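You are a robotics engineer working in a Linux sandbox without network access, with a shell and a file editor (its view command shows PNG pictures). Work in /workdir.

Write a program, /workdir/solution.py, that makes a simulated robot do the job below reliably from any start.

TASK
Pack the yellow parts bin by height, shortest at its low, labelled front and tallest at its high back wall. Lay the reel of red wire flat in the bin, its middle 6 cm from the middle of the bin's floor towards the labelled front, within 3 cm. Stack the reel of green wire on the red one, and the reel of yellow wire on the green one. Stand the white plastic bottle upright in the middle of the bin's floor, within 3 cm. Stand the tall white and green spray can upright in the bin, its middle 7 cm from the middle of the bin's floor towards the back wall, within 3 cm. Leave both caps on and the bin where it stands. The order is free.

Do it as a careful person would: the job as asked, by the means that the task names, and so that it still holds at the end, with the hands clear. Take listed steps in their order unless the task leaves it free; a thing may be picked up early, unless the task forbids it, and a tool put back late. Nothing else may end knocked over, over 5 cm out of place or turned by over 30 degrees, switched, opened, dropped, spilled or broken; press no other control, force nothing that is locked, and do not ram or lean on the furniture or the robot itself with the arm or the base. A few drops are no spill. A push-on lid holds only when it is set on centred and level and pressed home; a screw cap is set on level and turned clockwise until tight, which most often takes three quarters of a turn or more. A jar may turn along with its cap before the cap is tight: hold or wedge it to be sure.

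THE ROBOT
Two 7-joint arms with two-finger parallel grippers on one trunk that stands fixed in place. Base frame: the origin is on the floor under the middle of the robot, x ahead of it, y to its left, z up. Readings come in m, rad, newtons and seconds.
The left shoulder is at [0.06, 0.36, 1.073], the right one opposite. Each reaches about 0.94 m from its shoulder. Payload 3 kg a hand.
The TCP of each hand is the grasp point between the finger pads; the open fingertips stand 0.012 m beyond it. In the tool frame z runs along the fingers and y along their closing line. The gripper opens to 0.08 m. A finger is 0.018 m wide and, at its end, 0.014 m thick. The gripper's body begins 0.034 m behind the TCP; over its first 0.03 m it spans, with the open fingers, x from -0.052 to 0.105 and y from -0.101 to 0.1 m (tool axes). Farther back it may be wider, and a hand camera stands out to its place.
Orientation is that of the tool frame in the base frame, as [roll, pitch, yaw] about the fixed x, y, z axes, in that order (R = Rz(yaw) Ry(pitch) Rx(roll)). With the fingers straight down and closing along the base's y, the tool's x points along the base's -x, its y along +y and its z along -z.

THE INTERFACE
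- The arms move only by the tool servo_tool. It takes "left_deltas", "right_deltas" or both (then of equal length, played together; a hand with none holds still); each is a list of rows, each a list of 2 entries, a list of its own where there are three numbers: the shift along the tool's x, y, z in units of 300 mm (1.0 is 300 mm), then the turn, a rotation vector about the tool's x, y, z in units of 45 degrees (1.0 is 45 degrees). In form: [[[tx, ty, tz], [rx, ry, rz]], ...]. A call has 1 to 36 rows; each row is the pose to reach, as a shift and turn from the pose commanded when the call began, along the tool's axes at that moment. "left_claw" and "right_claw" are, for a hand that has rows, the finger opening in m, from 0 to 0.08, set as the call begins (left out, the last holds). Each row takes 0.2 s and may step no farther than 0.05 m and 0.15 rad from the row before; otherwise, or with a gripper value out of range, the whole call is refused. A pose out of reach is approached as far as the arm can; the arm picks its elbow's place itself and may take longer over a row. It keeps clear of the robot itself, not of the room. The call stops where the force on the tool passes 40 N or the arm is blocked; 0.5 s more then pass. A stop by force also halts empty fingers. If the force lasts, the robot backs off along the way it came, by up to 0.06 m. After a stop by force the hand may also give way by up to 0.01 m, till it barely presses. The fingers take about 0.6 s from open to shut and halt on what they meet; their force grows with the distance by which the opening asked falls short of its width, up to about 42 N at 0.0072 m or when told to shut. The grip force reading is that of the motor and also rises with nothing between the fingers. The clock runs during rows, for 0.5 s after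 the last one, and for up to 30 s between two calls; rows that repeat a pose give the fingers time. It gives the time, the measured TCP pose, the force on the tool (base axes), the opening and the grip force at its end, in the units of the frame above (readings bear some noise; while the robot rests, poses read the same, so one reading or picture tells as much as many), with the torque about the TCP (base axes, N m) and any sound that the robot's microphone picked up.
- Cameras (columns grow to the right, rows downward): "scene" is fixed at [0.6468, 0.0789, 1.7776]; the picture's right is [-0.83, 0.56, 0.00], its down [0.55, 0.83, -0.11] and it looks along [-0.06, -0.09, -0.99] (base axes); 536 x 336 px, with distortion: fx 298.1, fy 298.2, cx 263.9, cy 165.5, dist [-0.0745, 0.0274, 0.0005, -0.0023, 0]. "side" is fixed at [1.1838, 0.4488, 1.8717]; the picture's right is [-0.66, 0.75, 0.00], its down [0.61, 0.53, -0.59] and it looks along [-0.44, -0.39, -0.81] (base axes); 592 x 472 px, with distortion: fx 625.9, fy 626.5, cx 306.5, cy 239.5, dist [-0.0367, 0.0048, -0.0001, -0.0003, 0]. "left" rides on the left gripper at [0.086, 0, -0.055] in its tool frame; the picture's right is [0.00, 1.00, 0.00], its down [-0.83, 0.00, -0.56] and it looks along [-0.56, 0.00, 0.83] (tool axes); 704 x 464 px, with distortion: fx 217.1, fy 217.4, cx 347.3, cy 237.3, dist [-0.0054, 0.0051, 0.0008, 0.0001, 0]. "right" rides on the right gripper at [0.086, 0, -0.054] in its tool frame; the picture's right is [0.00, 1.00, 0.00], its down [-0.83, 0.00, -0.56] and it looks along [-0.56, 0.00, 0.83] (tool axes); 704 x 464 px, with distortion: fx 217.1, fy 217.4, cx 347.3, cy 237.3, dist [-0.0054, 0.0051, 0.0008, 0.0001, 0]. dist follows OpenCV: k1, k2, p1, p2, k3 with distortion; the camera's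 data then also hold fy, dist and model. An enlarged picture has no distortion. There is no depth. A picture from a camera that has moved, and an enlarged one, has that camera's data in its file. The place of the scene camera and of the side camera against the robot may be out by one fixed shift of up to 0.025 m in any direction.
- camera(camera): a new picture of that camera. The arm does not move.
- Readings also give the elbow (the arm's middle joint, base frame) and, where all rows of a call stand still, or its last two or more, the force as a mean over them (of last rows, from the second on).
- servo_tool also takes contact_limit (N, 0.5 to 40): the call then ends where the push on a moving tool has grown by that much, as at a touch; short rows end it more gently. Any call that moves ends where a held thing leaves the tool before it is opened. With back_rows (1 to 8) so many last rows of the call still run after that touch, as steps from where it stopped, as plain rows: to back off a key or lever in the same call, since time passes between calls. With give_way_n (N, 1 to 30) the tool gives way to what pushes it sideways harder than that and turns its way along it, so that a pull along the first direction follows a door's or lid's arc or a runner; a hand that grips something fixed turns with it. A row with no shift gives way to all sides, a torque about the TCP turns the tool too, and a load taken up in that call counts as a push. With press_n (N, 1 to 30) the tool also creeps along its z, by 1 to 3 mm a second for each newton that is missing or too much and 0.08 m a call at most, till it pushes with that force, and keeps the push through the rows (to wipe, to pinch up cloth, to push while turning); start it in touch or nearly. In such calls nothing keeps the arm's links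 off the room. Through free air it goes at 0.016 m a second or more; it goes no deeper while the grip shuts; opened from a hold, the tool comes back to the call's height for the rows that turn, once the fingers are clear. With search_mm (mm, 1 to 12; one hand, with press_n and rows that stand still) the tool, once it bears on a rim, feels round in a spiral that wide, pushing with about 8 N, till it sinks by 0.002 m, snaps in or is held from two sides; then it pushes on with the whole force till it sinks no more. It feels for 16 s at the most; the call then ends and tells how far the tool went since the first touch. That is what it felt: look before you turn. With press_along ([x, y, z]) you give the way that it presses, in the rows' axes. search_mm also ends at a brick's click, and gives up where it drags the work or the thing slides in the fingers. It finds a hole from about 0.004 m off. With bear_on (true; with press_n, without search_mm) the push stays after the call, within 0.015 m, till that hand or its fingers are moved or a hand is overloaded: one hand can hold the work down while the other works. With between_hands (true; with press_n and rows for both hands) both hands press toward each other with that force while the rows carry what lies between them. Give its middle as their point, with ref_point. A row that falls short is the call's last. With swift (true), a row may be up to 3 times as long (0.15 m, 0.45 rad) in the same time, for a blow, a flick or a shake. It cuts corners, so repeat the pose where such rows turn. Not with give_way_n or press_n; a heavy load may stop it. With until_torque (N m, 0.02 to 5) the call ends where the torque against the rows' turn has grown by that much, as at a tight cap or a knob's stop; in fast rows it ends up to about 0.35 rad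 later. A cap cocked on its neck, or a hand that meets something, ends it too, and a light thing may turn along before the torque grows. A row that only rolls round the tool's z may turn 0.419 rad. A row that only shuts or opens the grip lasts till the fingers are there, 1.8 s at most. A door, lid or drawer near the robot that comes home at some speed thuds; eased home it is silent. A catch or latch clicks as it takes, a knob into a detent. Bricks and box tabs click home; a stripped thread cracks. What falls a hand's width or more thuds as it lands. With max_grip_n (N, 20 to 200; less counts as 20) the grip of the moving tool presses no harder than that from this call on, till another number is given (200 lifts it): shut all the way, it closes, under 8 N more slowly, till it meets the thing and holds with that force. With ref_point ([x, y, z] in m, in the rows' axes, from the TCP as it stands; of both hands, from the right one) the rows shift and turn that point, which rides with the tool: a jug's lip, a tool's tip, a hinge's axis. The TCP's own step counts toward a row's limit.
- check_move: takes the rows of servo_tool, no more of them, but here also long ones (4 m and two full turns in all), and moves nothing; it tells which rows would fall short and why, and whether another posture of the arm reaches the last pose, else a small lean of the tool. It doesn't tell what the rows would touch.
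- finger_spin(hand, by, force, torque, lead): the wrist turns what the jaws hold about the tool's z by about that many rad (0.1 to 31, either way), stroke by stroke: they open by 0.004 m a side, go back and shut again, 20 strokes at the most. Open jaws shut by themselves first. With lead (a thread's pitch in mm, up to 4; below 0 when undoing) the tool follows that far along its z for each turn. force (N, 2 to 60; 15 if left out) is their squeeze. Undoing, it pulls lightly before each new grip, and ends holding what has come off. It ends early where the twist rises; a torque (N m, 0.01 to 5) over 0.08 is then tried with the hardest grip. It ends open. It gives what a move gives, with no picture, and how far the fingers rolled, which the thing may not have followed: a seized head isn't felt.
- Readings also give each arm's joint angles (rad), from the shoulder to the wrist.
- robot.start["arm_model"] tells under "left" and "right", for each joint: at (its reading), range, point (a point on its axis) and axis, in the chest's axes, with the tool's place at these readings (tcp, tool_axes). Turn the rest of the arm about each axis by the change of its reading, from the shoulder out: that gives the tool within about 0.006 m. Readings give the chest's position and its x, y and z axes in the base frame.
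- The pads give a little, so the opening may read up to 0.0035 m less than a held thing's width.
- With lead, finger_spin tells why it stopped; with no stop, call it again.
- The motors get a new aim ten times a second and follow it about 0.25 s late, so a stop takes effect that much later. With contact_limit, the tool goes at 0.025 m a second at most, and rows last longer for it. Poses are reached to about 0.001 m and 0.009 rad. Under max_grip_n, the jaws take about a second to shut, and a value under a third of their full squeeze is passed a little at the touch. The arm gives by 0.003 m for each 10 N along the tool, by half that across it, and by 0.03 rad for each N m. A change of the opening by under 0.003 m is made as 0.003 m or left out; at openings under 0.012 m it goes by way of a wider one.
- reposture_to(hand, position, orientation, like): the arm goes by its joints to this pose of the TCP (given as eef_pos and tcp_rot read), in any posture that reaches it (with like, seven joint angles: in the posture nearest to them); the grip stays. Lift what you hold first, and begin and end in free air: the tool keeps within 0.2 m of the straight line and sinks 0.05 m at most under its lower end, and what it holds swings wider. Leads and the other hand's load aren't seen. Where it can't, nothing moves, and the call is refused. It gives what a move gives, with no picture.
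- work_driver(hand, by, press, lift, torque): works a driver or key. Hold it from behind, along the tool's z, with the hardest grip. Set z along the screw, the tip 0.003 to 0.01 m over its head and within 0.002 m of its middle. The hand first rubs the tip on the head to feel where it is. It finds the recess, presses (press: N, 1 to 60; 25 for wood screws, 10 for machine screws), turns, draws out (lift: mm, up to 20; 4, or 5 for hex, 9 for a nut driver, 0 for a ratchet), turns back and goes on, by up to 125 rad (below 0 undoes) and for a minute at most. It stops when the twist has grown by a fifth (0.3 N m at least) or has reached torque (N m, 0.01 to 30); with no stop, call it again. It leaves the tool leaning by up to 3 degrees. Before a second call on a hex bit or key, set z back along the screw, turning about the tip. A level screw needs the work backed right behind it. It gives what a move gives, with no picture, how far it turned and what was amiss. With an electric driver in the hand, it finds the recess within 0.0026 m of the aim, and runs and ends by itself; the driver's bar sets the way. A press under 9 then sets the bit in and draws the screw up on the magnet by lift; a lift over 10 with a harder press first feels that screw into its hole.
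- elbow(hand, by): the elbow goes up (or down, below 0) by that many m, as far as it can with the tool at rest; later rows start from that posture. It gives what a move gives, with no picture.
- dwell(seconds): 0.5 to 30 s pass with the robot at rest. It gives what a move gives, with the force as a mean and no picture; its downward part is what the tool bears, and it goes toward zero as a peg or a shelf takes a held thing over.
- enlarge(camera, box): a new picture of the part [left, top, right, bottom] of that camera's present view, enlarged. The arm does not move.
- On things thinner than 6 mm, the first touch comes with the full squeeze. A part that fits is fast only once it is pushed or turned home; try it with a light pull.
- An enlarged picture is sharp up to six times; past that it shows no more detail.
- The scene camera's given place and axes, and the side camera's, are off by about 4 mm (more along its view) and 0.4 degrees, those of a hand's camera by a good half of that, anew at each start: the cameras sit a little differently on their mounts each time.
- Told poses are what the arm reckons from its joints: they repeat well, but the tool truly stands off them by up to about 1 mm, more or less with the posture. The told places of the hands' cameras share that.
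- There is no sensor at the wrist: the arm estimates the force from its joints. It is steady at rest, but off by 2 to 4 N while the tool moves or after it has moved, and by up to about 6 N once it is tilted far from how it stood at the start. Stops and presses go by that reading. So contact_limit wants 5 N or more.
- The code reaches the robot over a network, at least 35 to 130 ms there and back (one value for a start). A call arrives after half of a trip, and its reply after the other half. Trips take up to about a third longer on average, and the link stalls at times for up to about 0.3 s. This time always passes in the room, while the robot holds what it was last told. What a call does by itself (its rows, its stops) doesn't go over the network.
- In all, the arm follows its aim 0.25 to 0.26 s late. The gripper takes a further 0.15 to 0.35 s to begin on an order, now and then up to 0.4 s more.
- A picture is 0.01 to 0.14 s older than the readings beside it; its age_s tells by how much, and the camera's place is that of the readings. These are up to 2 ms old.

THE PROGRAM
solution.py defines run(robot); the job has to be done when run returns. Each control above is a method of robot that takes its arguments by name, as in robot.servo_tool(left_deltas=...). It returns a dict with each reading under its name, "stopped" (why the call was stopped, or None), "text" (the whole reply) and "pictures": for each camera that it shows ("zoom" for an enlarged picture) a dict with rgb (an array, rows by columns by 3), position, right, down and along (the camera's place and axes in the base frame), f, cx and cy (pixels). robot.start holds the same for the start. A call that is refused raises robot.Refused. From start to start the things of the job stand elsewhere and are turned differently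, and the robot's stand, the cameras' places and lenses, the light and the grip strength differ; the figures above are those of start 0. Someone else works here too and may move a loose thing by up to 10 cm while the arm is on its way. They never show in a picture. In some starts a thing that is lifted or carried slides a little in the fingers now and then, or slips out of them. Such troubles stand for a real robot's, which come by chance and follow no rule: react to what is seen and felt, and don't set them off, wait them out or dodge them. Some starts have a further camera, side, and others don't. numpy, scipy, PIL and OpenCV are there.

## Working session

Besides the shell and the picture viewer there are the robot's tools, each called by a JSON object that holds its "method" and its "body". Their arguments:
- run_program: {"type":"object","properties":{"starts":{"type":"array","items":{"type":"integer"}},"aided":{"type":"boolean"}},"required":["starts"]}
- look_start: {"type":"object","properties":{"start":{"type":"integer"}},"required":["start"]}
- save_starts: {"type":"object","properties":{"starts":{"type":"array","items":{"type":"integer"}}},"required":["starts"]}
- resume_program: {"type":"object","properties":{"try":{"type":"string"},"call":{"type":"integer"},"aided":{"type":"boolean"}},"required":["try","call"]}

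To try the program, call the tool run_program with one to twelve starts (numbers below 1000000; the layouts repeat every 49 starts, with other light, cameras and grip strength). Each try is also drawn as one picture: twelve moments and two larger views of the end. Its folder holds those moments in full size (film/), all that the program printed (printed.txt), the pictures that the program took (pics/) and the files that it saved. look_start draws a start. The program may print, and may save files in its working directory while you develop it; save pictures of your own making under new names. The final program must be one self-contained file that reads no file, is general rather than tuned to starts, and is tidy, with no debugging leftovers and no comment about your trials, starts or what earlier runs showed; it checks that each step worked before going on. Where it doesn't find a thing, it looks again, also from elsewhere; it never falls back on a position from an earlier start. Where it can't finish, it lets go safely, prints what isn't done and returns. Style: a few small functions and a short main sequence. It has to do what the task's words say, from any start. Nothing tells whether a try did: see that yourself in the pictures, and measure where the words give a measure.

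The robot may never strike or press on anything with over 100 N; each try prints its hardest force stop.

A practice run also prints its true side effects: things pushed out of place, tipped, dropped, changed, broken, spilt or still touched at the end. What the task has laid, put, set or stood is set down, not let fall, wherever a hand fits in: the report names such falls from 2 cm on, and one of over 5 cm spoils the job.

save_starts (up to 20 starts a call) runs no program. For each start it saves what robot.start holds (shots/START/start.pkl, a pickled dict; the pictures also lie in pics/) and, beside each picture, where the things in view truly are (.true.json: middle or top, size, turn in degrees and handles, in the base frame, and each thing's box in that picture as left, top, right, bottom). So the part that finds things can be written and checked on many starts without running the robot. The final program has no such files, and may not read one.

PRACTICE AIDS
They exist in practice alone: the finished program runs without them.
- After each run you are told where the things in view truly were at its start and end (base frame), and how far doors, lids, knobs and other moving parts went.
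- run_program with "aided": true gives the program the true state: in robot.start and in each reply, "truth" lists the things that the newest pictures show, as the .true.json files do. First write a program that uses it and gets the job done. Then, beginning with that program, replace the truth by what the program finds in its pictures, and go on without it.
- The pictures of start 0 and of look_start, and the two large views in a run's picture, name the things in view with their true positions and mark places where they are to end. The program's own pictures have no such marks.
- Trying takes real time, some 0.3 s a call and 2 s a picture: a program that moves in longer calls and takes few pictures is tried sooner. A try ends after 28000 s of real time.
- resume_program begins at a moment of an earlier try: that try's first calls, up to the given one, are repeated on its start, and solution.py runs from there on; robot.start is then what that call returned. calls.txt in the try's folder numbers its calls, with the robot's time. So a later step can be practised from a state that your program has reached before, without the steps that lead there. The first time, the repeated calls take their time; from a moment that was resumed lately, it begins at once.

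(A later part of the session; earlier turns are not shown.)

{"method": "run_program", "body": {"starts": [203,208,213,218,223,228,233,238,243,248]}}

```text
start 203: the program ran to its end; ended at 114 s after 33 calls; force stops 0; side effects: none; picture: runs/035_start203/film.png
truly, at the start (base frame, m): red wire reel middle [0.664, -0.253, 0.772], turned -107.0 degrees; parts bin top [0.71, 0.1, 0.764], turned -90.0 degrees; green wire reel middle [0.654, -0.119, 0.772], turned -165.0 degrees; yellow wire reel middle [0.67, 0.244, 0.772], turned 26.0 degrees; alcohol bottle middle [0.757, -0.125, 0.818], turned -59.0 degrees; activator can middle [0.752, -0.294, 0.837], turned 7.0 degrees; can cap middle [0.752, -0.294, 0.92], turned 7.0 degrees; lid middle [0.757, -0.125, 0.87], turned -60.0 degrees; parts bin middle [0.71, 0.1, 0.822], turned -90.0 degrees; radio aerial middle [0.873, 0.223, 0.859], turned to 0.6 degrees (shut -45.0, open 3.0); motor lead middle [0.897, 0.286, 0.863], turned to -0.0 degrees (shut 0.0, open 60.0); fresh paper towel middle [0.9, -0.27, 0.76], its own corners [[0.852, -0.205, 0.76], [0.839, -0.324, 0.76], [0.948, -0.335, 0.76], [0.961, -0.216, 0.76]], 100% lying open; battery socket middle [0.921, 0.257, 0.869], turned to 0.0 degrees (shut -25.0, open 0.0); video lead middle [0.949, 0.311, 0.935], turned to 0.0 degrees (shut -50.0, open 50.0); video loom middle [0.937, 0.299, 0.898], turned to -0.0 degrees (shut -25.0, open 25.0); cooling fan middle [0.95, 0.347, 0.946], turned to 0.0 degrees (shut 0.0, open 360.0)
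truly, at the end (base frame, m): red wire reel middle [0.634, 0.115, 0.776], turned -112.0 degrees; parts bin top [0.71, 0.1, 0.764], turned -90.0 degrees; green wire reel middle [0.654, -0.119, 0.772], turned -165.0 degrees; yellow wire reel middle [0.67, 0.244, 0.772], turned 26.0 degrees; alcohol bottle middle [0.757, -0.125, 0.818], turned -59.0 degrees; activator can middle [0.752, -0.294, 0.837], turned 7.0 degrees; can cap middle [0.752, -0.294, 0.92], turned 7.0 degrees
truly, parts that move: radio aerial turns from -45 (shut) to 3 (open) degrees: 0.6 at the start, 0.6 to 0.6 on the way, 0.6 at the end; motor lead turns from 0 (shut) to 60 (open) degrees: -0 at the start, -0 to -0 on the way, -0 at the end; battery socket turns from -25 (shut) to 0 (open) degrees: 0 at the start, 0 to 0 on the way, 0 at the end; video lead turns from -50 (shut) to 50 (open) degrees: 0 at the start, 0 to 0 on the way, 0 at the end; video loom turns from -25 (shut) to 25 (open) degrees: -0 at the start, -0 to -0 on the way, -0 at the end; cooling fan turns from 0 (shut) to 360 (open) degrees: 0 at the start, 0 to 0 on the way, 0 at the end; rear wheel turns from 0 (shut) to 360 (open) degrees: 0 at the start, 0 to 0 on the way, 0 at the end; video aerial turns from -50 (shut) to 50 (open) degrees: 0 at the start, 0 to 0 on the way, 0 at the end
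Stopped: the hand can't get at the red reel
Not done: red reel, green reel, yellow reel, bottle, can

start 208: the program ran to its end; ended at 217 s after 83 calls; force stops 0; side effects: none; picture: runs/035_start208/film.png
truly, at the start (base frame, m): red wire reel middle [0.677, -0.239, 0.772], turned -141.0 degrees; parts bin top [0.71, 0.05, 0.764], turned -90.0 degrees; green wire reel middle [0.663, -0.114, 0.772], turned 4.0 degrees; yellow wire reel middle [0.676, 0.366, 0.772], turned 86.0 degrees; alcohol bottle middle [0.741, -0.107, 0.818], turned -180.0 degrees; activator can middle [0.608, -0.392, 0.837], turned -153.0 degrees; can cap middle [0.608, -0.392, 0.92], turned -153.0 degrees; parts bin middle [0.71, 0.05, 0.822], turned -90.0 degrees; lid middle [0.741, -0.107, 0.87], turned 180.0 degrees; radio aerial middle [0.873, 0.173, 0.859], turned to 0.6 degrees (shut -45.0, open 3.0); motor lead middle [0.897, 0.236, 0.863], turned to -0.0 degrees (shut 0.0, open 60.0); cab door middle [0.891, 0.342, 0.862], turned to 0.0 degrees (shut 0.0, open 65.0); rear wheel middle [0.881, 0.218, 0.796], turned to 0.0 degrees (shut 0.0, open 360.0); battery socket middle [0.921, 0.207, 0.869], turned to 0.0 degrees (shut -25.0, open 0.0); video loom middle [0.937, 0.249, 0.898], turned to -0.0 degrees (shut -25.0, open 25.0); video lead middle [0.949, 0.261, 0.935], turned to 0.0 degrees (shut -50.0, open 50.0)
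truly, at the end (base frame, m): red wire reel middle [0.658, 0.065, 0.776], turned 179.0 degrees; parts bin top [0.71, 0.05, 0.764], turned -90.0 degrees; green wire reel middle [0.663, 0.062, 0.8], turned 54.0 degrees; yellow wire reel middle [0.66, 0.067, 0.824], turned 16.0 degrees; alcohol bottle middle [0.72, 0.05, 0.822], turned -100.0 degrees; activator can middle [0.78, 0.051, 0.841], turned -123.0 degrees
truly, parts that move: radio aerial turns from -45 (shut) to 3 (open) degrees: 0.6 at the start, 0.6 to 0.6 on the way, 0.6 at the end; motor lead turns from 0 (shut) to 60 (open) degrees: -0 at the start, -0 to -0 on the way, -0 at the end; cab door turns from 0 (shut) to 65 (open) degrees: 0 at the start, 0 to 0 on the way, 0 at the end; rear wheel turns from 0 (shut) to 360 (open) degrees: 0 at the start, 0 to 0 on the way, 0 at the end; battery socket turns from -25 (shut) to 0 (open) degrees: 0 at the start, 0 to 0 on the way, 0 at the end; video loom turns from -25 (shut) to 25 (open) degrees: -0 at the start, -0 to -0 on the way, -0 at the end; video lead turns from -50 (shut) to 50 (open) degrees: 0 at the start, 0 to 0 on the way, 0 at the end; truck camera turns from 0 (shut) to 48 (open) degrees: -0 at the start, -0 to -0 on the way, -0 at the end
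The bin is packed.

start 213: the program ran to its end; ended at 346 s after 131 calls; force stops 0; side effects: none; picture: runs/035_start213/film.png
truly, at the start (base frame, m): red wire reel middle [0.597, -0.327, 0.772], turned 116.0 degrees; parts bin top [0.643, 0.003, 0.764], turned -40.0 degrees; green wire reel middle [0.573, -0.205, 0.772], turned 137.0 degrees; yellow wire reel middle [0.603, 0.284, 0.772], turned 67.0 degrees; alcohol bottle middle [0.673, -0.235, 0.818], turned -59.0 degrees; activator can middle [0.668, -0.514, 0.837], turned 3.0 degrees; can cap middle [0.668, -0.514, 0.92], turned 3.0 degrees; lid middle [0.673, -0.235, 0.87], turned -59.0 degrees; parts bin middle [0.643, 0.003, 0.822], turned -40.0 degrees; radio aerial middle [0.823, 0.123, 0.859], turned to 0.6 degrees (shut -45.0, open 3.0); motor lead middle [0.847, 0.185, 0.863], turned to -0.0 degrees (shut 0.0, open 60.0); battery socket middle [0.871, 0.157, 0.869], turned to 0.0 degrees (shut -25.0, open 0.0); video loom middle [0.887, 0.199, 0.898], turned to -0.0 degrees (shut -25.0, open 25.0); video lead middle [0.899, 0.211, 0.935], turned to 0.0 degrees (shut -50.0, open 50.0); rear wheel middle [0.832, 0.168, 0.796], turned to 0.0 degrees (shut 0.0, open 360.0); cab door middle [0.841, 0.292, 0.862], turned to 0.0 degrees (shut 0.0, open 65.0)
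truly, at the end (base frame, m): red wire reel middle [0.622, -0.047, 0.776], turned 70.0 degrees; green wire reel middle [0.625, -0.044, 0.8], turned 67.0 degrees; yellow wire reel middle [0.627, -0.046, 0.824], turned 63.0 degrees; alcohol bottle middle [0.648, 0.009, 0.822], turned -39.0 degrees; activator can middle [0.689, 0.059, 0.841], turned 47.0 degrees
truly, parts that move: radio aerial turns from -45 (shut) to 3 (open) degrees: 0.6 at the start, 0.6 to 0.6 on the way, 0.6 at the end; motor lead turns from 0 (shut) to 60 (open) degrees: -0 at the start, -0 to -0 on the way, -0 at the end; battery socket turns from -25 (shut) to 0 (open) degrees: 0 at the start, 0 to 0 on the way, 0 at the end; video loom turns from -25 (shut) to 25 (open) degrees: -0 at the start, -0 to -0 on the way, -0 at the end; video lead turns from -50 (shut) to 50 (open) degrees: 0 at the start, 0 to 0 on the way, 0 at the end; rear wheel turns from 0 (shut) to 360 (open) degrees: 0 at the start, 0 to 0 on the way, 0 at the end; cab door turns from 0 (shut) to 65 (open) degrees: 0 at the start, 0 to 0 on the way, 0 at the end; truck camera turns from 0 (shut) to 48 (open) degrees: -0 at the start, -0 to -0 on the way, -0 at the end
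The bin is packed.

start 218: the program ran to its end; ended at 217 s after 84 calls; force stops 0; side effects: none; picture: runs/035_start218/film.png
truly, at the start (base frame, m): red wire reel middle [0.671, -0.258, 0.772], turned 44.0 degrees; parts bin top [0.76, 0.05, 0.764], turned -90.0 degrees; green wire reel middle [0.674, -0.113, 0.772], turned 33.0 degrees; yellow wire reel middle [0.705, 0.334, 0.772], turned 102.0 degrees; alcohol bottle middle [0.784, -0.089, 0.818], turned 179.0 degrees; activator can middle [0.846, -0.339, 0.837], turned -72.0 degrees; can cap middle [0.846, -0.339, 0.92], turned -72.0 degrees; parts bin middle [0.76, 0.05, 0.822], turned -90.0 degrees; lid middle [0.784, -0.089, 0.87], turned 179.0 degrees; radio aerial middle [0.923, 0.173, 0.859], turned to 0.6 degrees (shut -45.0, open 3.0); motor lead middle [0.947, 0.236, 0.863], turned to -0.0 degrees (shut 0.0, open 60.0); cab door middle [0.941, 0.342, 0.862], turned to 0.0 degrees (shut 0.0, open 65.0); rear wheel middle [0.931, 0.218, 0.796], turned to 0.0 degrees (shut 0.0, open 360.0); battery socket middle [0.971, 0.207, 0.869], turned to 0.0 degrees (shut -25.0, open 0.0); video loom middle [0.987, 0.249, 0.898], turned to -0.0 degrees (shut -25.0, open 25.0); video lead middle [0.999, 0.261, 0.935], turned to 0.0 degrees (shut -50.0, open 50.0)
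truly, at the end (base frame, m): red wire reel middle [0.709, 0.063, 0.776], turned 23.0 degrees; parts bin top [0.76, 0.05, 0.764], turned -90.0 degrees; green wire reel middle [0.712, 0.064, 0.8], turned 94.0 degrees; yellow wire reel middle [0.709, 0.067, 0.824], turned 32.0 degrees; alcohol bottle middle [0.766, 0.048, 0.822], turned 88.0 degrees; activator can middle [0.829, 0.046, 0.841], turned -42.0 degrees
truly, parts that move: radio aerial turns from -45 (shut) to 3 (open) degrees: 0.6 at the start, 0.6 to 0.6 on the way, 0.6 at the end; motor lead turns from 0 (shut) to 60 (open) degrees: -0 at the start, -0 to -0 on the way, -0 at the end; cab door turns from 0 (shut) to 65 (open) degrees: 0 at the start, 0 to 0 on the way, 0 at the end; rear wheel turns from 0 (shut) to 360 (open) degrees: 0 at the start, 0 to 0 on the way, 0 at the end; battery socket turns from -25 (shut) to 0 (open) degrees: 0 at the start, 0 to 0 on the way, 0 at the end; video loom turns from -25 (shut) to 25 (open) degrees: -0 at the start, -0 to -0 on the way, -0 at the end; video lead turns from -50 (shut) to 50 (open) degrees: 0 at the start, 0 to 0 on the way, 0 at the end; cooling fan turns from 0 (shut) to 360 (open) degrees: 0 at the start, 0 to 0 on the way, 0 at the end
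The bin is packed.

start 223: the program ran to its end; ended at 331 s after 123 calls; force stops 0; side effects: none; picture: runs/035_start223/film.png
truly, at the start (base frame, m): red wire reel middle [0.621, -0.258, 0.772], turned 30.0 degrees; parts bin top [0.71, 0.05, 0.764], turned -90.0 degrees; green wire reel middle [0.624, -0.149, 0.772], turned 177.0 degrees; yellow wire reel middle [0.659, 0.291, 0.772], turned 16.0 degrees; alcohol bottle middle [0.669, -0.351, 0.818], turned 32.0 degrees; activator can middle [0.78, -0.318, 0.837], turned -1.0 degrees; lid middle [0.669, -0.351, 0.87], turned 32.0 degrees; can cap middle [0.78, -0.318, 0.92], turned -1.0 degrees; parts bin middle [0.71, 0.05, 0.822], turned -90.0 degrees; radio aerial middle [0.873, 0.173, 0.859], turned to 0.6 degrees (shut -45.0, open 3.0); motor lead middle [0.897, 0.236, 0.863], turned to -0.0 degrees (shut 0.0, open 60.0); battery socket middle [0.921, 0.207, 0.869], turned to 0.0 degrees (shut -25.0, open 0.0); video lead middle [0.949, 0.261, 0.935], turned to 0.0 degrees (shut -50.0, open 50.0); video loom middle [0.937, 0.249, 0.898], turned to -0.0 degrees (shut -25.0, open 25.0); cooling fan middle [0.95, 0.297, 0.946], turned to 0.0 degrees (shut 0.0, open 360.0); rear wheel middle [0.881, 0.218, 0.796], turned to 0.0 degrees (shut 0.0, open 360.0)
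truly, at the end (base frame, m): red wire reel middle [0.66, 0.035, 0.776], turned 30.0 degrees; parts bin top [0.71, 0.05, 0.764], turned -90.0 degrees; green wire reel middle [0.666, 0.035, 0.8], turned 123.0 degrees; yellow wire reel middle [0.664, 0.036, 0.824], turned -3.0 degrees; alcohol bottle middle [0.719, 0.049, 0.822], turned 92.0 degrees; activator can middle [0.78, 0.05, 0.841], turned 28.0 degrees
truly, parts that move: radio aerial turns from -45 (shut) to 3 (open) degrees: 0.6 at the start, 0.6 to 0.6 on the way, 0.6 at the end; motor lead turns from 0 (shut) to 60 (open) degrees: -0 at the start, -0 to -0 on the way, -0 at the end; battery socket turns from -25 (shut) to 0 (open) degrees: 0 at the start, 0 to 0 on the way, 0 at the end; video lead turns from -50 (shut) to 50 (open) degrees: 0 at the start, 0 to 0 on the way, 0 at the end; video loom turns from -25 (shut) to 25 (open) degrees: -0 at the start, -0 to -0 on the way, -0 at the end; cooling fan turns from 0 (shut) to 360 (open) degrees: 0 at the start, 0 to 0 on the way, 0 at the end; rear wheel turns from 0 (shut) to 360 (open) degrees: 0 at the start, 0 to 0 on the way, 0 at the end; truck camera turns from 0 (shut) to 48 (open) degrees: -0 at the start, -0 to -0 on the way, -0 at the end
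The bin is packed.

start 228: the program ran to its end; ended at 239 s after 88 calls; force stops 0; side effects: none; picture: runs/035_start228/film.png
truly, at the start (base frame, m): red wire reel middle [0.64, -0.3, 0.772], turned -90.0 degrees; parts bin top [0.71, 0.0, 0.764], turned -90.0 degrees; green wire reel middle [0.628, -0.168, 0.772], turned 43.0 degrees; yellow wire reel middle [0.659, 0.145, 0.772], turned 41.0 degrees; alcohol bottle middle [0.78, -0.2, 0.818], turned -90.0 degrees; activator can middle [0.823, -0.563, 0.837], turned -28.0 degrees; parts bin middle [0.71, 0.0, 0.822], turned -90.0 degrees; lid middle [0.78, -0.2, 0.87], turned -90.0 degrees; radio aerial middle [0.873, 0.123, 0.859], turned to 0.6 degrees (shut -45.0, open 3.0); motor lead middle [0.897, 0.185, 0.863], turned to -0.0 degrees (shut 0.0, open 60.0); battery socket middle [0.921, 0.157, 0.869], turned to 0.0 degrees (shut -25.0, open 0.0); can cap middle [0.823, -0.563, 0.92], turned -28.0 degrees; cab door middle [0.891, 0.292, 0.862], turned to 0.0 degrees (shut 0.0, open 65.0); video loom middle [0.937, 0.199, 0.898], turned to -0.0 degrees (shut -25.0, open 25.0); rear wheel middle [0.882, 0.168, 0.796], turned to 0.0 degrees (shut 0.0, open 360.0); video lead middle [0.949, 0.211, 0.935], turned to 0.0 degrees (shut -50.0, open 50.0)
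truly, at the end (base frame, m): red wire reel middle [0.66, 0.015, 0.776], turned -50.0 degrees; green wire reel middle [0.664, 0.015, 0.8], turned 53.0 degrees; yellow wire reel middle [0.662, 0.018, 0.824], turned 29.0 degrees; alcohol bottle middle [0.723, 0.0, 0.822], turned -90.0 degrees; activator can middle [0.782, 0.001, 0.841], turned 13.0 degrees
truly, parts that move: radio aerial turns from -45 (shut) to 3 (open) degrees: 0.6 at the start, 0.6 to 0.6 on the way, 0.6 at the end; motor lead turns from 0 (shut) to 60 (open) degrees: -0 at the start, -0 to -0 on the way, -0 at the end; battery socket turns from -25 (shut) to 0 (open) degrees: 0 at the start, 0 to 0 on the way, 0 at the end; cab door turns from 0 (shut) to 65 (open) degrees: 0 at the start, 0 to 0 on the way, 0 at the end; video loom turns from -25 (shut) to 25 (open) degrees: -0 at the start, -0 to -0 on the way, -0 at the end; rear wheel turns from 0 (shut) to 360 (open) degrees: 0 at the start, 0 to 0 on the way, 0 at the end; video lead turns from -50 (shut) to 50 (open) degrees: 0 at the start, 0 to 0 on the way, 0 at the end; cooling fan turns from 0 (shut) to 360 (open) degrees: 0 at the start, 0 to 0 on the way, 0 at the end
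The bin is packed.

start 233: the program ran to its end; ended at 314 s after 115 calls; force stops 0; side effects: none; picture: runs/035_start233/film.png
truly, at the start (base frame, m): red wire reel middle [0.706, -0.27, 0.772], turned -144.0 degrees; parts bin top [0.743, 0.087, 0.764], turned -118.0 degrees; green wire reel middle [0.689, -0.108, 0.772], turned -118.0 degrees; yellow wire reel middle [0.724, 0.333, 0.772], turned -158.0 degrees; alcohol bottle middle [0.816, -0.127, 0.818], turned -2.0 degrees; activator can middle [0.838, -0.283, 0.837], turned -176.0 degrees; can cap middle [0.838, -0.283, 0.92], turned -176.0 degrees; parts bin middle [0.743, 0.087, 0.822], turned -118.0 degrees; lid middle [0.816, -0.127, 0.87], turned -2.0 degrees
truly, at the end (base frame, m): red wire reel middle [0.704, 0.124, 0.776], turned -25.0 degrees; parts bin top [0.743, 0.087, 0.764], turned -118.0 degrees; green wire reel middle [0.706, 0.126, 0.8], turned -76.0 degrees; yellow wire reel middle [0.703, 0.127, 0.824], turned 135.0 degrees; alcohol bottle middle [0.753, 0.082, 0.822], turned 60.0 degrees; activator can middle [0.8, 0.053, 0.841], turned -154.0 degrees
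truly, parts that move: cab door turns from 0 (shut) to 65 (open) degrees: 0 at the start, 0 to 0 on the way, 0 at the end; cooling fan turns from 0 (shut) to 360 (open) degrees: 0 at the start, 0 to 0 on the way, 0 at the end; truck camera turns from 0 (shut) to 48 (open) degrees: -0 at the start, -0 to -0 on the way, -0 at the end; video lead turns from -50 (shut) to 50 (open) degrees: 0 at the start, 0 to 0 on the way, 0 at the end; motor lead turns from 0 (shut) to 60 (open) degrees: -0 at the start, -0 to -0 on the way, -0 at the end; video loom turns from -25 (shut) to 25 (open) degrees: -0 at the start, -0 to -0 on the way, -0 at the end; radio aerial turns from -45 (shut) to 3 (open) degrees: 0.6 at the start, 0.6 to 0.6 on the way, 0.6 at the end; video aerial turns from -50 (shut) to 50 (open) degrees: 0 at the start, 0 to 0 on the way, 0 at the end
The bin is packed.

start 238: the program ran to its end; ended at 225 s after 87 calls; force stops 0; side effects: none; picture: runs/035_start238/film.png
truly, at the start (base frame, m): red wire reel middle [0.699, -0.312, 0.772], turned -78.0 degrees; parts bin top [0.76, 0.05, 0.764], turned -90.0 degrees; green wire reel middle [0.691, -0.163, 0.772], turned -169.0 degrees; yellow wire reel middle [0.725, 0.29, 0.772], turned -14.0 degrees; alcohol bottle middle [0.672, -0.066, 0.818], turned 8.0 degrees; activator can middle [0.822, -0.145, 0.837], turned 2.0 degrees; can cap middle [0.822, -0.145, 0.92], turned 2.0 degrees; lid middle [0.672, -0.066, 0.87], turned 8.0 degrees; parts bin middle [0.76, 0.05, 0.822], turned -90.0 degrees; fresh paper towel middle [0.95, -0.32, 0.76], its own corners [[0.902, -0.255, 0.76], [0.889, -0.374, 0.76], [0.998, -0.385, 0.76], [1.011, -0.266, 0.76]], 100% lying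 open
truly, at the end (base frame, m): red wire reel middle [0.708, 0.067, 0.776], turned -157.0 degrees; green wire reel middle [0.714, 0.067, 0.8], turned -28.0 degrees; yellow wire reel middle [0.713, 0.07, 0.824], turned -84.0 degrees; alcohol bottle middle [0.767, 0.05, 0.822], turned 89.0 degrees; activator can middle [0.832, 0.052, 0.841], turned 13.0 degrees
truly, parts that move: cab door turns from 0 (shut) to 65 (open) degrees: 0 at the start, 0 to 0 on the way, 0 at the end; truck camera turns from 0 (shut) to 48 (open) degrees: -0 at the start, -0 to -0 on the way, -0 at the end; cooling fan turns from 0 (shut) to 360 (open) degrees: 0 at the start, 0 to 0 on the way, 0 at the end; video aerial turns from -50 (shut) to 50 (open) degrees: 0 at the start, 0 to 0 on the way, 0 at the end; video lead turns from -50 (shut) to 50 (open) degrees: 0 at the start, 0 to 0 on the way, 0 at the end; radio aerial turns from -45 (shut) to 3 (open) degrees: 0.6 at the start, 0.6 to 0.6 on the way, 0.6 at the end; motor lead turns from 0 (shut) to 60 (open) degrees: -0 at the start, -0 to -0 on the way, -0 at the end; battery socket turns from -25 (shut) to 0 (open) degrees: 0 at the start, 0 to 0 on the way, 0 at the end
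The bin is packed.

start 243: the program ran to its end; ended at 321 s after 121 calls; force stops 0; side effects: none; picture: runs/035_start243/film.png
truly, at the start (base frame, m): red wire reel middle [0.719, -0.273, 0.772], turned -4.0 degrees; parts bin top [0.76, 0.1, 0.764], turned -90.0 degrees; green wire reel middle [0.702, -0.074, 0.772], turned 90.0 degrees; yellow wire reel middle [0.722, 0.25, 0.772], turned -106.0 degrees; alcohol bottle middle [0.844, -0.147, 0.818], turned 25.0 degrees; activator can middle [0.83, -0.23, 0.837], turned -90.0 degrees; parts bin middle [0.76, 0.1, 0.822], turned -90.0 degrees; radio aerial middle [0.923, 0.223, 0.859], turned to 0.6 degrees (shut -45.0, open 3.0); can cap middle [0.83, -0.23, 0.92], turned -90.0 degrees; motor lead middle [0.947, 0.285, 0.863], turned to -0.0 degrees (shut 0.0, open 60.0); battery socket middle [0.971, 0.257, 0.869], turned to 0.0 degrees (shut -25.0, open 0.0); rear wheel middle [0.932, 0.268, 0.796], turned to 0.0 degrees (shut 0.0, open 360.0); video loom middle [0.987, 0.299, 0.898], turned to -0.0 degrees (shut -25.0, open 25.0); video lead middle [0.999, 0.311, 0.935], turned to 0.0 degrees (shut -50.0, open 50.0); lid middle [0.844, -0.147, 0.87], turned 25.0 degrees; cab door middle [0.941, 0.392, 0.862], turned to 0.0 degrees (shut 0.0, open 65.0)
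truly, at the end (base frame, m): red wire reel middle [0.709, 0.11, 0.776], turned 133.0 degrees; parts bin top [0.76, 0.1, 0.764], turned -90.0 degrees; green wire reel middle [0.714, 0.109, 0.8], turned 141.0 degrees; yellow wire reel middle [0.711, 0.11, 0.824], turned -116.0 degrees; alcohol bottle middle [0.767, 0.098, 0.822], turned 86.0 degrees; activator can middle [0.832, 0.098, 0.841], turned -72.0 degrees
truly, parts that move: radio aerial turns from -45 (shut) to 3 (open) degrees: 0.6 at the start, 0.6 to 0.6 on the way, 0.6 at the end; motor lead turns from 0 (shut) to 60 (open) degrees: -0 at the start, -0 to -0 on the way, -0 at the end; battery socket turns from -25 (shut) to 0 (open) degrees: 0 at the start, 0 to 0 on the way, 0 at the end; rear wheel turns from 0 (shut) to 360 (open) degrees: 0 at the start, 0 to 0 on the way, 0 at the end; video loom turns from -25 (shut) to 25 (open) degrees: -0 at the start, -0 to -0 on the way, -0 at the end; video lead turns from -50 (shut) to 50 (open) degrees: 0 at the start, 0 to 0 on the way, 0 at the end; cab door turns from 0 (shut) to 65 (open) degrees: 0 at the start, 0 to 0 on the way, 0 at the end; cooling fan turns from 0 (shut) to 360 (open) degrees: 0 at the start, 0 to 0 on the way, 0 at the end
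The bin is packed.

start 248: the program ran to its end; ended at 557 s after 215 calls; force stops 0; side effects: none; picture: runs/035_start248/film.png
truly, at the start (base frame, m): red wire reel middle [0.64, -0.26, 0.772], turned -176.0 degrees; parts bin top [0.696, 0.102, 0.764], turned -34.0 degrees; green wire reel middle [0.622, -0.096, 0.772], turned -22.0 degrees; yellow wire reel middle [0.647, 0.359, 0.772], turned -154.0 degrees; alcohol bottle middle [0.719, -0.189, 0.818], turned -123.0 degrees; activator can middle [0.571, -0.243, 0.837], turned 176.0 degrees; can cap middle [0.571, -0.243, 0.92], turned 176.0 degrees; lid middle [0.719, -0.189, 0.87], turned -123.0 degrees; parts bin middle [0.696, 0.102, 0.822], turned -34.0 degrees; radio aerial middle [0.873, 0.223, 0.859], turned to 0.6 degrees (shut -45.0, open 3.0); motor lead middle [0.897, 0.285, 0.863], turned to -0.0 degrees (shut 0.0, open 60.0); fresh paper towel middle [0.9, -0.27, 0.76], its own corners [[0.852, -0.205, 0.76], [0.839, -0.324, 0.76], [0.948, -0.336, 0.76], [0.961, -0.216, 0.76]], 100% lying open; rear wheel middle [0.882, 0.268, 0.796], turned to 0.0 degrees (shut 0.0, open 360.0); battery socket middle [0.921, 0.257, 0.869], turned to 0.0 degrees (shut -25.0, open 0.0)
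truly, at the end (base frame, m): red wire reel middle [0.656, 0.069, 0.776], turned 105.0 degrees; green wire reel middle [0.656, 0.074, 0.8], turned 19.0 degrees; yellow wire reel middle [0.657, 0.073, 0.824], turned -50.0 degrees; alcohol bottle middle [0.7, 0.112, 0.822], turned 148.0 degrees; activator can middle [0.741, 0.161, 0.841], turned -99.0 degrees
truly, parts that move: radio aerial turns from -45 (shut) to 3 (open) degrees: 0.6 at the start, 0.6 to 0.6 on the way, 0.6 at the end; motor lead turns from 0 (shut) to 60 (open) degrees: -0 at the start, -0 to -0 on the way, -0 at the end; rear wheel turns from 0 (shut) to 360 (open) degrees: 0 at the start, 0 to 0 on the way, 0 at the end; battery socket turns from -25 (shut) to 0 (open) degrees: 0 at the start, 0 to 0 on the way, 0 at the end; cooling fan turns from 0 (shut) to 360 (open) degrees: 0 at the start, 0 to 0 on the way, 0 at the end; truck camera turns from 0 (shut) to 48 (open) degrees: -0 at the start, -0 to -0 on the way, -0 at the end; cab door turns from 0 (shut) to 65 (open) degrees: 0 at the start, 0 to 0 on the way, 0 at the end; video aerial turns from -50 (shut) to 50 (open) degrees: 0 at the start, 0 to 0 on the way, 0 at the end
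The bin is packed.
```

```bash
cd /workdir; ls runs | tail -15; ls runs/035_start203 runs/035_start203/film runs/035_start203/pics; cat runs/035_start203/printed.txt; cat runs/035_start203/calls.txt | cut -c1-220
```

```text
031_start136
031_start39
032_start39
033_start39
034_start132
035_start203
035_start208
035_start213
035_start218
035_start223
035_start228
035_start233
035_start238
035_start243
035_start248
runs/035_start203:
calls.txt
film
film.png
pics
printed.txt
solution.py

runs/035_start203/film:
00_0s.png
01_6s.png
02_40s.png
03_40s.png
04_52s.png
05_61s.png
06_67s.png
07_74s.png
08_80s.png
09_80s.png
10_114s.png
11_114s.png

runs/035_start203/pics:
000_left.json
000_left.png
000_right.json
000_right.png
000_scene.json
000_scene.png
000_side.json
000_side.png
004_right.json
004_right.png
005_left.json
005_left.png
009_right.json
009_right.png
010_left.json
010_left.png
014_right.json
014_right.png
017_right.json
017_right.png
029_right.json
029_right.png
030_left.json
030_left.png
034_right.json
034_right.png
035_left.json
035_left.png
039_left.json
039_left.png
Stopped: the hand can't get at the red reel
Not done: red reel, green reel, yellow reel, bottle, can
1 1.1 s servo_tool
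2 2.5 s servo_tool
3 4.0 s servo_tool
4 4.1 s camera
5 4.2 s camera
6 5.9 s servo_tool
7 7.7 s servo_tool
8 7.7 s camera
9 7.8 s camera
10 40.1 s servo_tool
11 43.7 s servo_tool
12 43.8 s camera
13 51.9 s servo_tool
14 51.9 s camera
15 54.6 s servo_tool
16 56.3 s servo_tool
17 61.3 s servo_tool
18 63.1 s servo_tool
19 64.0 s servo_tool
20 66.0 s servo_tool
21 67.1 s servo_tool
22 70.1 s servo_tool
23 71.8 s servo_tool
24 71.8 s camera
25 71.9 s camera
26 73.7 s servo_tool
27 76.2 s servo_tool
28 76.2 s camera
29 76.3 s camera
30 78.7 s servo_tool
31 80.4 s servo_tool
32 80.5 s camera
33 113.7 s servo_tool
```

View /workdir/runs/035_start203/film.png

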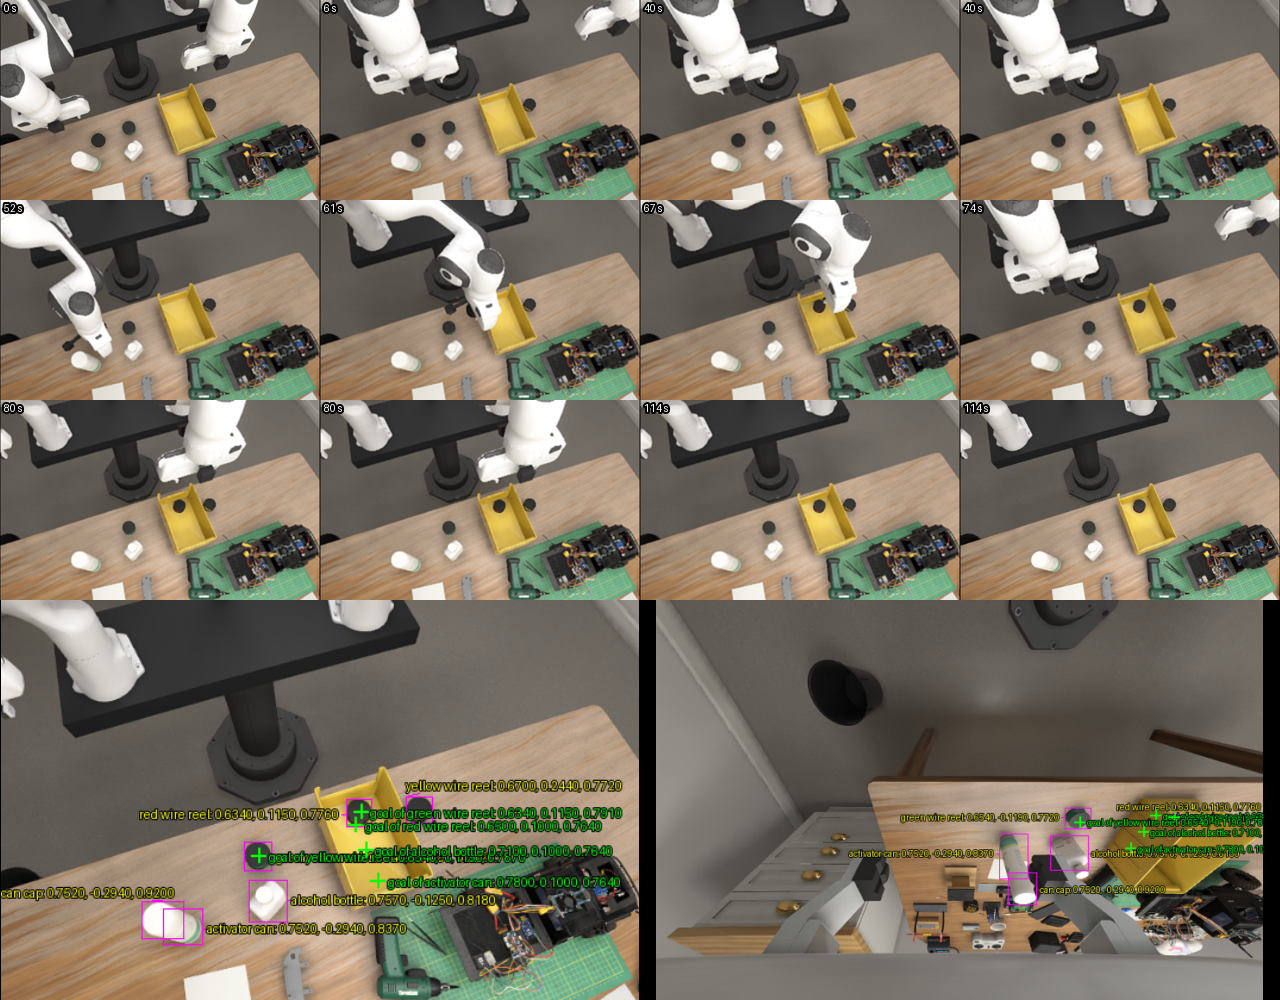

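```bash
cd /workdir; wc -l v2/*; cat v2/d_*.py
```

```text
  260 v2/a_shapes.py
  117 v2/b_vision.py
  153 v2/c_arm.py
  175 v2/d_world.py
  153 v2/e_plan.py
  138 v2/f_job.py
   79 v2/z_dev.py
 1075 total


# ---------------------------------------------------------------- where things are

def all_sure(names, found):
    return set(names) <= {name for rating, name, _ in found if rating > SURE[name]}


class Bench:
    """The poses of the job's things, and the pictures that they were last all seen in."""

    def __init__(self, poses, views):
        self.poses, self.views = poses, views

    def changed(self, changes):
        """The bench as it would be with things in these poses (None: gone)."""
        return Bench({name: pose for name, pose in {**self.poses, **changes}.items() if pose is not None}, self.views)

    def blocks(self, *without):
        return [block for name, pose in self.poses.items() if name not in without for block in prisms(name, pose)]

    def in_bin(self, along, across):
        return placed(np.array([along, across, 0]), self.poses["bin"])[:2]

    def bin_place(self, pose):
        """A place from the middle of the bin: towards its back wall, and across."""
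        return ((pose[:3] - self.poses["bin"][:3]) @ thing_axes(self.poses["bin"]))[:2]

    def inside(self, pose):
        return "bin" in self.poses and (np.abs(self.bin_place(pose)) < (0.11, 0.07)).all()

    def settled(self, name, pose):
        """A pose made exact where it is nearly upright (on the bench, in the bin or on reels) or nearly lying."""
        if name in REELS and tilt(pose) > 2:
            pose = tipped_to(pose, tilt(pose) - np.pi)
        ground = FLOOR if name != "bin" and self.inside(pose) else BENCH
        if tilt(pose) < 0.3:
            ground += SHAPES[name].height / 2
            layers = np.round((pose[2] - ground) / 0.024).clip(0, 2 * (name in REELS))
            return upright(*pose[:2], ground + 0.024 * layers, pose[5])
        if abs(tilt(pose) - np.pi / 2) < 0.35 and not self.inside(pose):
            pose = tipped_to(pose, np.pi / 2)
            return raised(pose, ground - placed(SHAPES[name].corners, pose)[:, 2].min())
        return pose

    def showing(self, name, pose, views, share=0.45):
        """The views that show that much of a thing at this pose, blank where other things hide it."""
        parts = [placed(part, there) for other, there in self.poses.items() if name != other and name != "bin"
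                 for part in SHAPES[other].parts]
        views = [view.without([part for part in parts if in_front(part, pose[:3], view.place)]) for view in views]
        return [view for view in views if outline(shape_at(name, pose), pose[None], view, 1.5)[1][0] > share]

    def sighting(self, name, views):
        """A thing's pose as these views have it, if it is still about where it was."""
        old = self.poses[name]
        shape, spread = shape_at(name, old), freedom(name, 0.005, tilt(old) > 0)
        spread[2] = 0.005 * (len(views) > 1 and name in REELS)
        pose = refine(shape, old, spread, views, 0.005)
        near = np.linalg.norm(pose[:2] - old[:2]) < 0.015 and abs(pose[2] - old[2]) < 0.011
        return self.settled(name, pose) if near and rate(shape, pose[None], views)[0] > STILL_THERE[name] else None

    def covered(self, name, pose):
        """Whether a reel that was here still bears another."""
        return any(np.linalg.norm(self.poses[other][:3] - raised(pose, 0.024)[:3]) < 0.02 for other in REELS
                   if name in REELS and other != name and other in self.poses)

    def is_free(self, name, pose):
        return not any(overlap((name, pose), thing) for thing in self.poses.items() if thing[0] != "bin")

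    def search(self, names, tips, last):
        """Look all over the bench for things of one shape: (rating, name, pose) of what might be them."""
        kind, found = names[0], []
        poses = resting(kind, tips, 0.03 if kind == "bin" else 0.02 if tips[0] else 0.015)
        starts = first(20, (pose for pose in candidates(kind, poses, self.views) if self.is_free(kind, pose)))
        for name in set(REELS) & set(last) if kind in REELS else ():
            starts += [raised(last[name], by) for by in (0, 0.024)]
        for start in starts:
            views = self.showing(kind, start, self.views)
            if len(views) > 1:
                spread = freedom(kind, 0.008, tilt(start) > 0)
                pose = self.settled(kind, refine(shape_at(kind, start), start, spread, views))
                for name in names:
                    rating = rate(shape_at(name, pose), pose[None], views, colour=0.5)[0]
                    found.append((rating - 0.05 * (tilt(pose) > 0), name, pose))
        return found

    def confirmed(self, name):
        """A thing's pose if the survey shows it where it was; a pose from close by is kept if the two agree."""
        old = self.poses[name]
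        views = self.showing(name, old, self.views)
        pose = self.sighting(name, views) if len(views) > 1 else None
        agree = pose is not None and np.abs(pose - old)[:3].max() < 0.008 and not tilt(pose) + tilt(old)
        return old if agree and name != "bin" else pose

    def update(self, views, doubted=()):
        """Confirm each thing at its place, and search for those that are not there. Gives the ones not found."""
        last, self.views = self.poses, views
        self.poses = {name: pose for name, pose in last.items() if name not in doubted}
        kept = {name: self.confirmed(name) for name in self.poses}
        self.poses = {name: pose for name, pose in kept.items() if pose is not None}
        for group in (("bin",), ("can",), ("bottle",), REELS):
            self.infer(last)
            names = [name for name in group if name not in self.poses]
            found = self.search(names, [0], last) if names else []
            if names and group != ("bin",) and (last or not all_sure(names, found)):
                found += self.search(names, [np.pi / 2, 0.6], {})
            for rating, name, pose in sorted(found, key=lambda item: -item[0]):
                if name not in self.poses and rating > SURE[name] and (name == "bin" or self.is_free(name, pose)):
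                    self.poses[name] = pose
                    self.infer(last)
        return [name for name in ("bin", *ORDER) if name not in self.poses]

    def infer(self, last):
        """Keep the reels that are hidden under another."""
        for name in reversed(REELS):
            if name in last and name not in self.poses and self.covered(name, last[name]):
                self.poses[name] = last[name]

    def unchanged(self, view, target):
        """Check the target and the loose things that one picture shows well, and take the target's pose from it."""
        for name, old in self.poses.items():
            loose = not self.inside(old) and np.linalg.norm(old[:3] - view.place) > 0.15
            views = self.showing(name, old, [view], 0.4 if name == target else 0.8) if name == target or loose else []
            pose = self.sighting(name, views) if views else old
            if pose is None:
                return False
            if name == target:
                self.poses[name] = pose
        return True

    def goals(self, name):
        """The poses in which a thing may be put in the bin, best first."""
        if name in REELS[1:]:
            lower = self.poses[ORDER[ORDER.index(name) - 1]]
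            shifts = [(0, 0), (0.005, 0), (0, 0.005), (0, -0.005)]
            return [upright(*self.in_bin(*self.bin_place(lower) + shift), lower[2] + 0.024) for shift in shifts]
        if name == "red reel":
            # The hand gets deep enough only a little aside of the very spot.
            places = [(ALONG[name] + 0.009, across) for across in (0.014, -0.014)]
        else:
            # The bottle and the can each stand clear behind what is packed before them.
            ahead = max(self.bin_place(self.poses[other])[0] for other in ORDER[:ORDER.index(name)])
            places = [(np.clip(ahead + 0.056, *{"bottle": (0.009, 0.02), "can": (0.072, 0.078)}[name]), 0)]
        height, spin = FLOOR + SHAPES[name].height / 2, self.poses["bin"][5]
        return [upright(*self.in_bin(*place), height, spin) for place in places]

    def miss(self, name):
        """How far a thing is beside its place on the bin's floor."""
        return np.linalg.norm(self.bin_place(self.poses[name]) - (ALONG[name], 0))

    def in_place(self, name):
        """Whether a thing is where the task wants it."""
        pose = self.poses[name]
        if name in REELS[1:]:
            lower = self.poses[ORDER[ORDER.index(name) - 1]]
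            near = np.linalg.norm(pose[:3] - raised(lower, 0.024)[:3]) < 0.012
        else:
            on_floor = pose[2] < FLOOR + SHAPES[name].height / 2 + 0.01
            near = on_floor and self.miss(name) < (0.03 if name in REELS else 0.025)
        return near and not tilt(pose)

    def spare_spots(self, name, *gone):
        """Poses on bare wood with room round them, those on the thing's way to the bin first."""
        blocks, ends, spots = self.blocks(name, *gone), np.array([self.poses[name], self.poses["bin"]]), []
        patch = np.vstack([ring(radius, 0, sides=12) for radius in (0.02, 0.04, 0.065)])
        for spot in np.mgrid[0.5:0.85:0.02, -0.55:0.55:0.02, BENCH:BENCH + 1].reshape(3, -1).T:
            wood = np.sum([np.abs(view.sample("yellow", patch + spot) - 0.1) < 0.55 for view in self.views], 0) >= 2
            room = distance(spot[None], blocks)
            if room > 0.045 and (wood | (gaps(patch + spot, self.blocks())[0].min(0) < 0.012)).all():
                spots.append((0.3 * np.linalg.norm(ends[:, :2] - spot[:2], axis=1).sum() - min(room, 0.1), *spot[:2]))
        spread = [ends[0]]
        for _, x, y in sorted(spots):
            if all(np.hypot(x - other[0], y - other[1]) > 0.05 for other in spread):
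                spread.append(upright(x, y, BENCH + SHAPES[name].height / 2))
        return spread[1:21]
```

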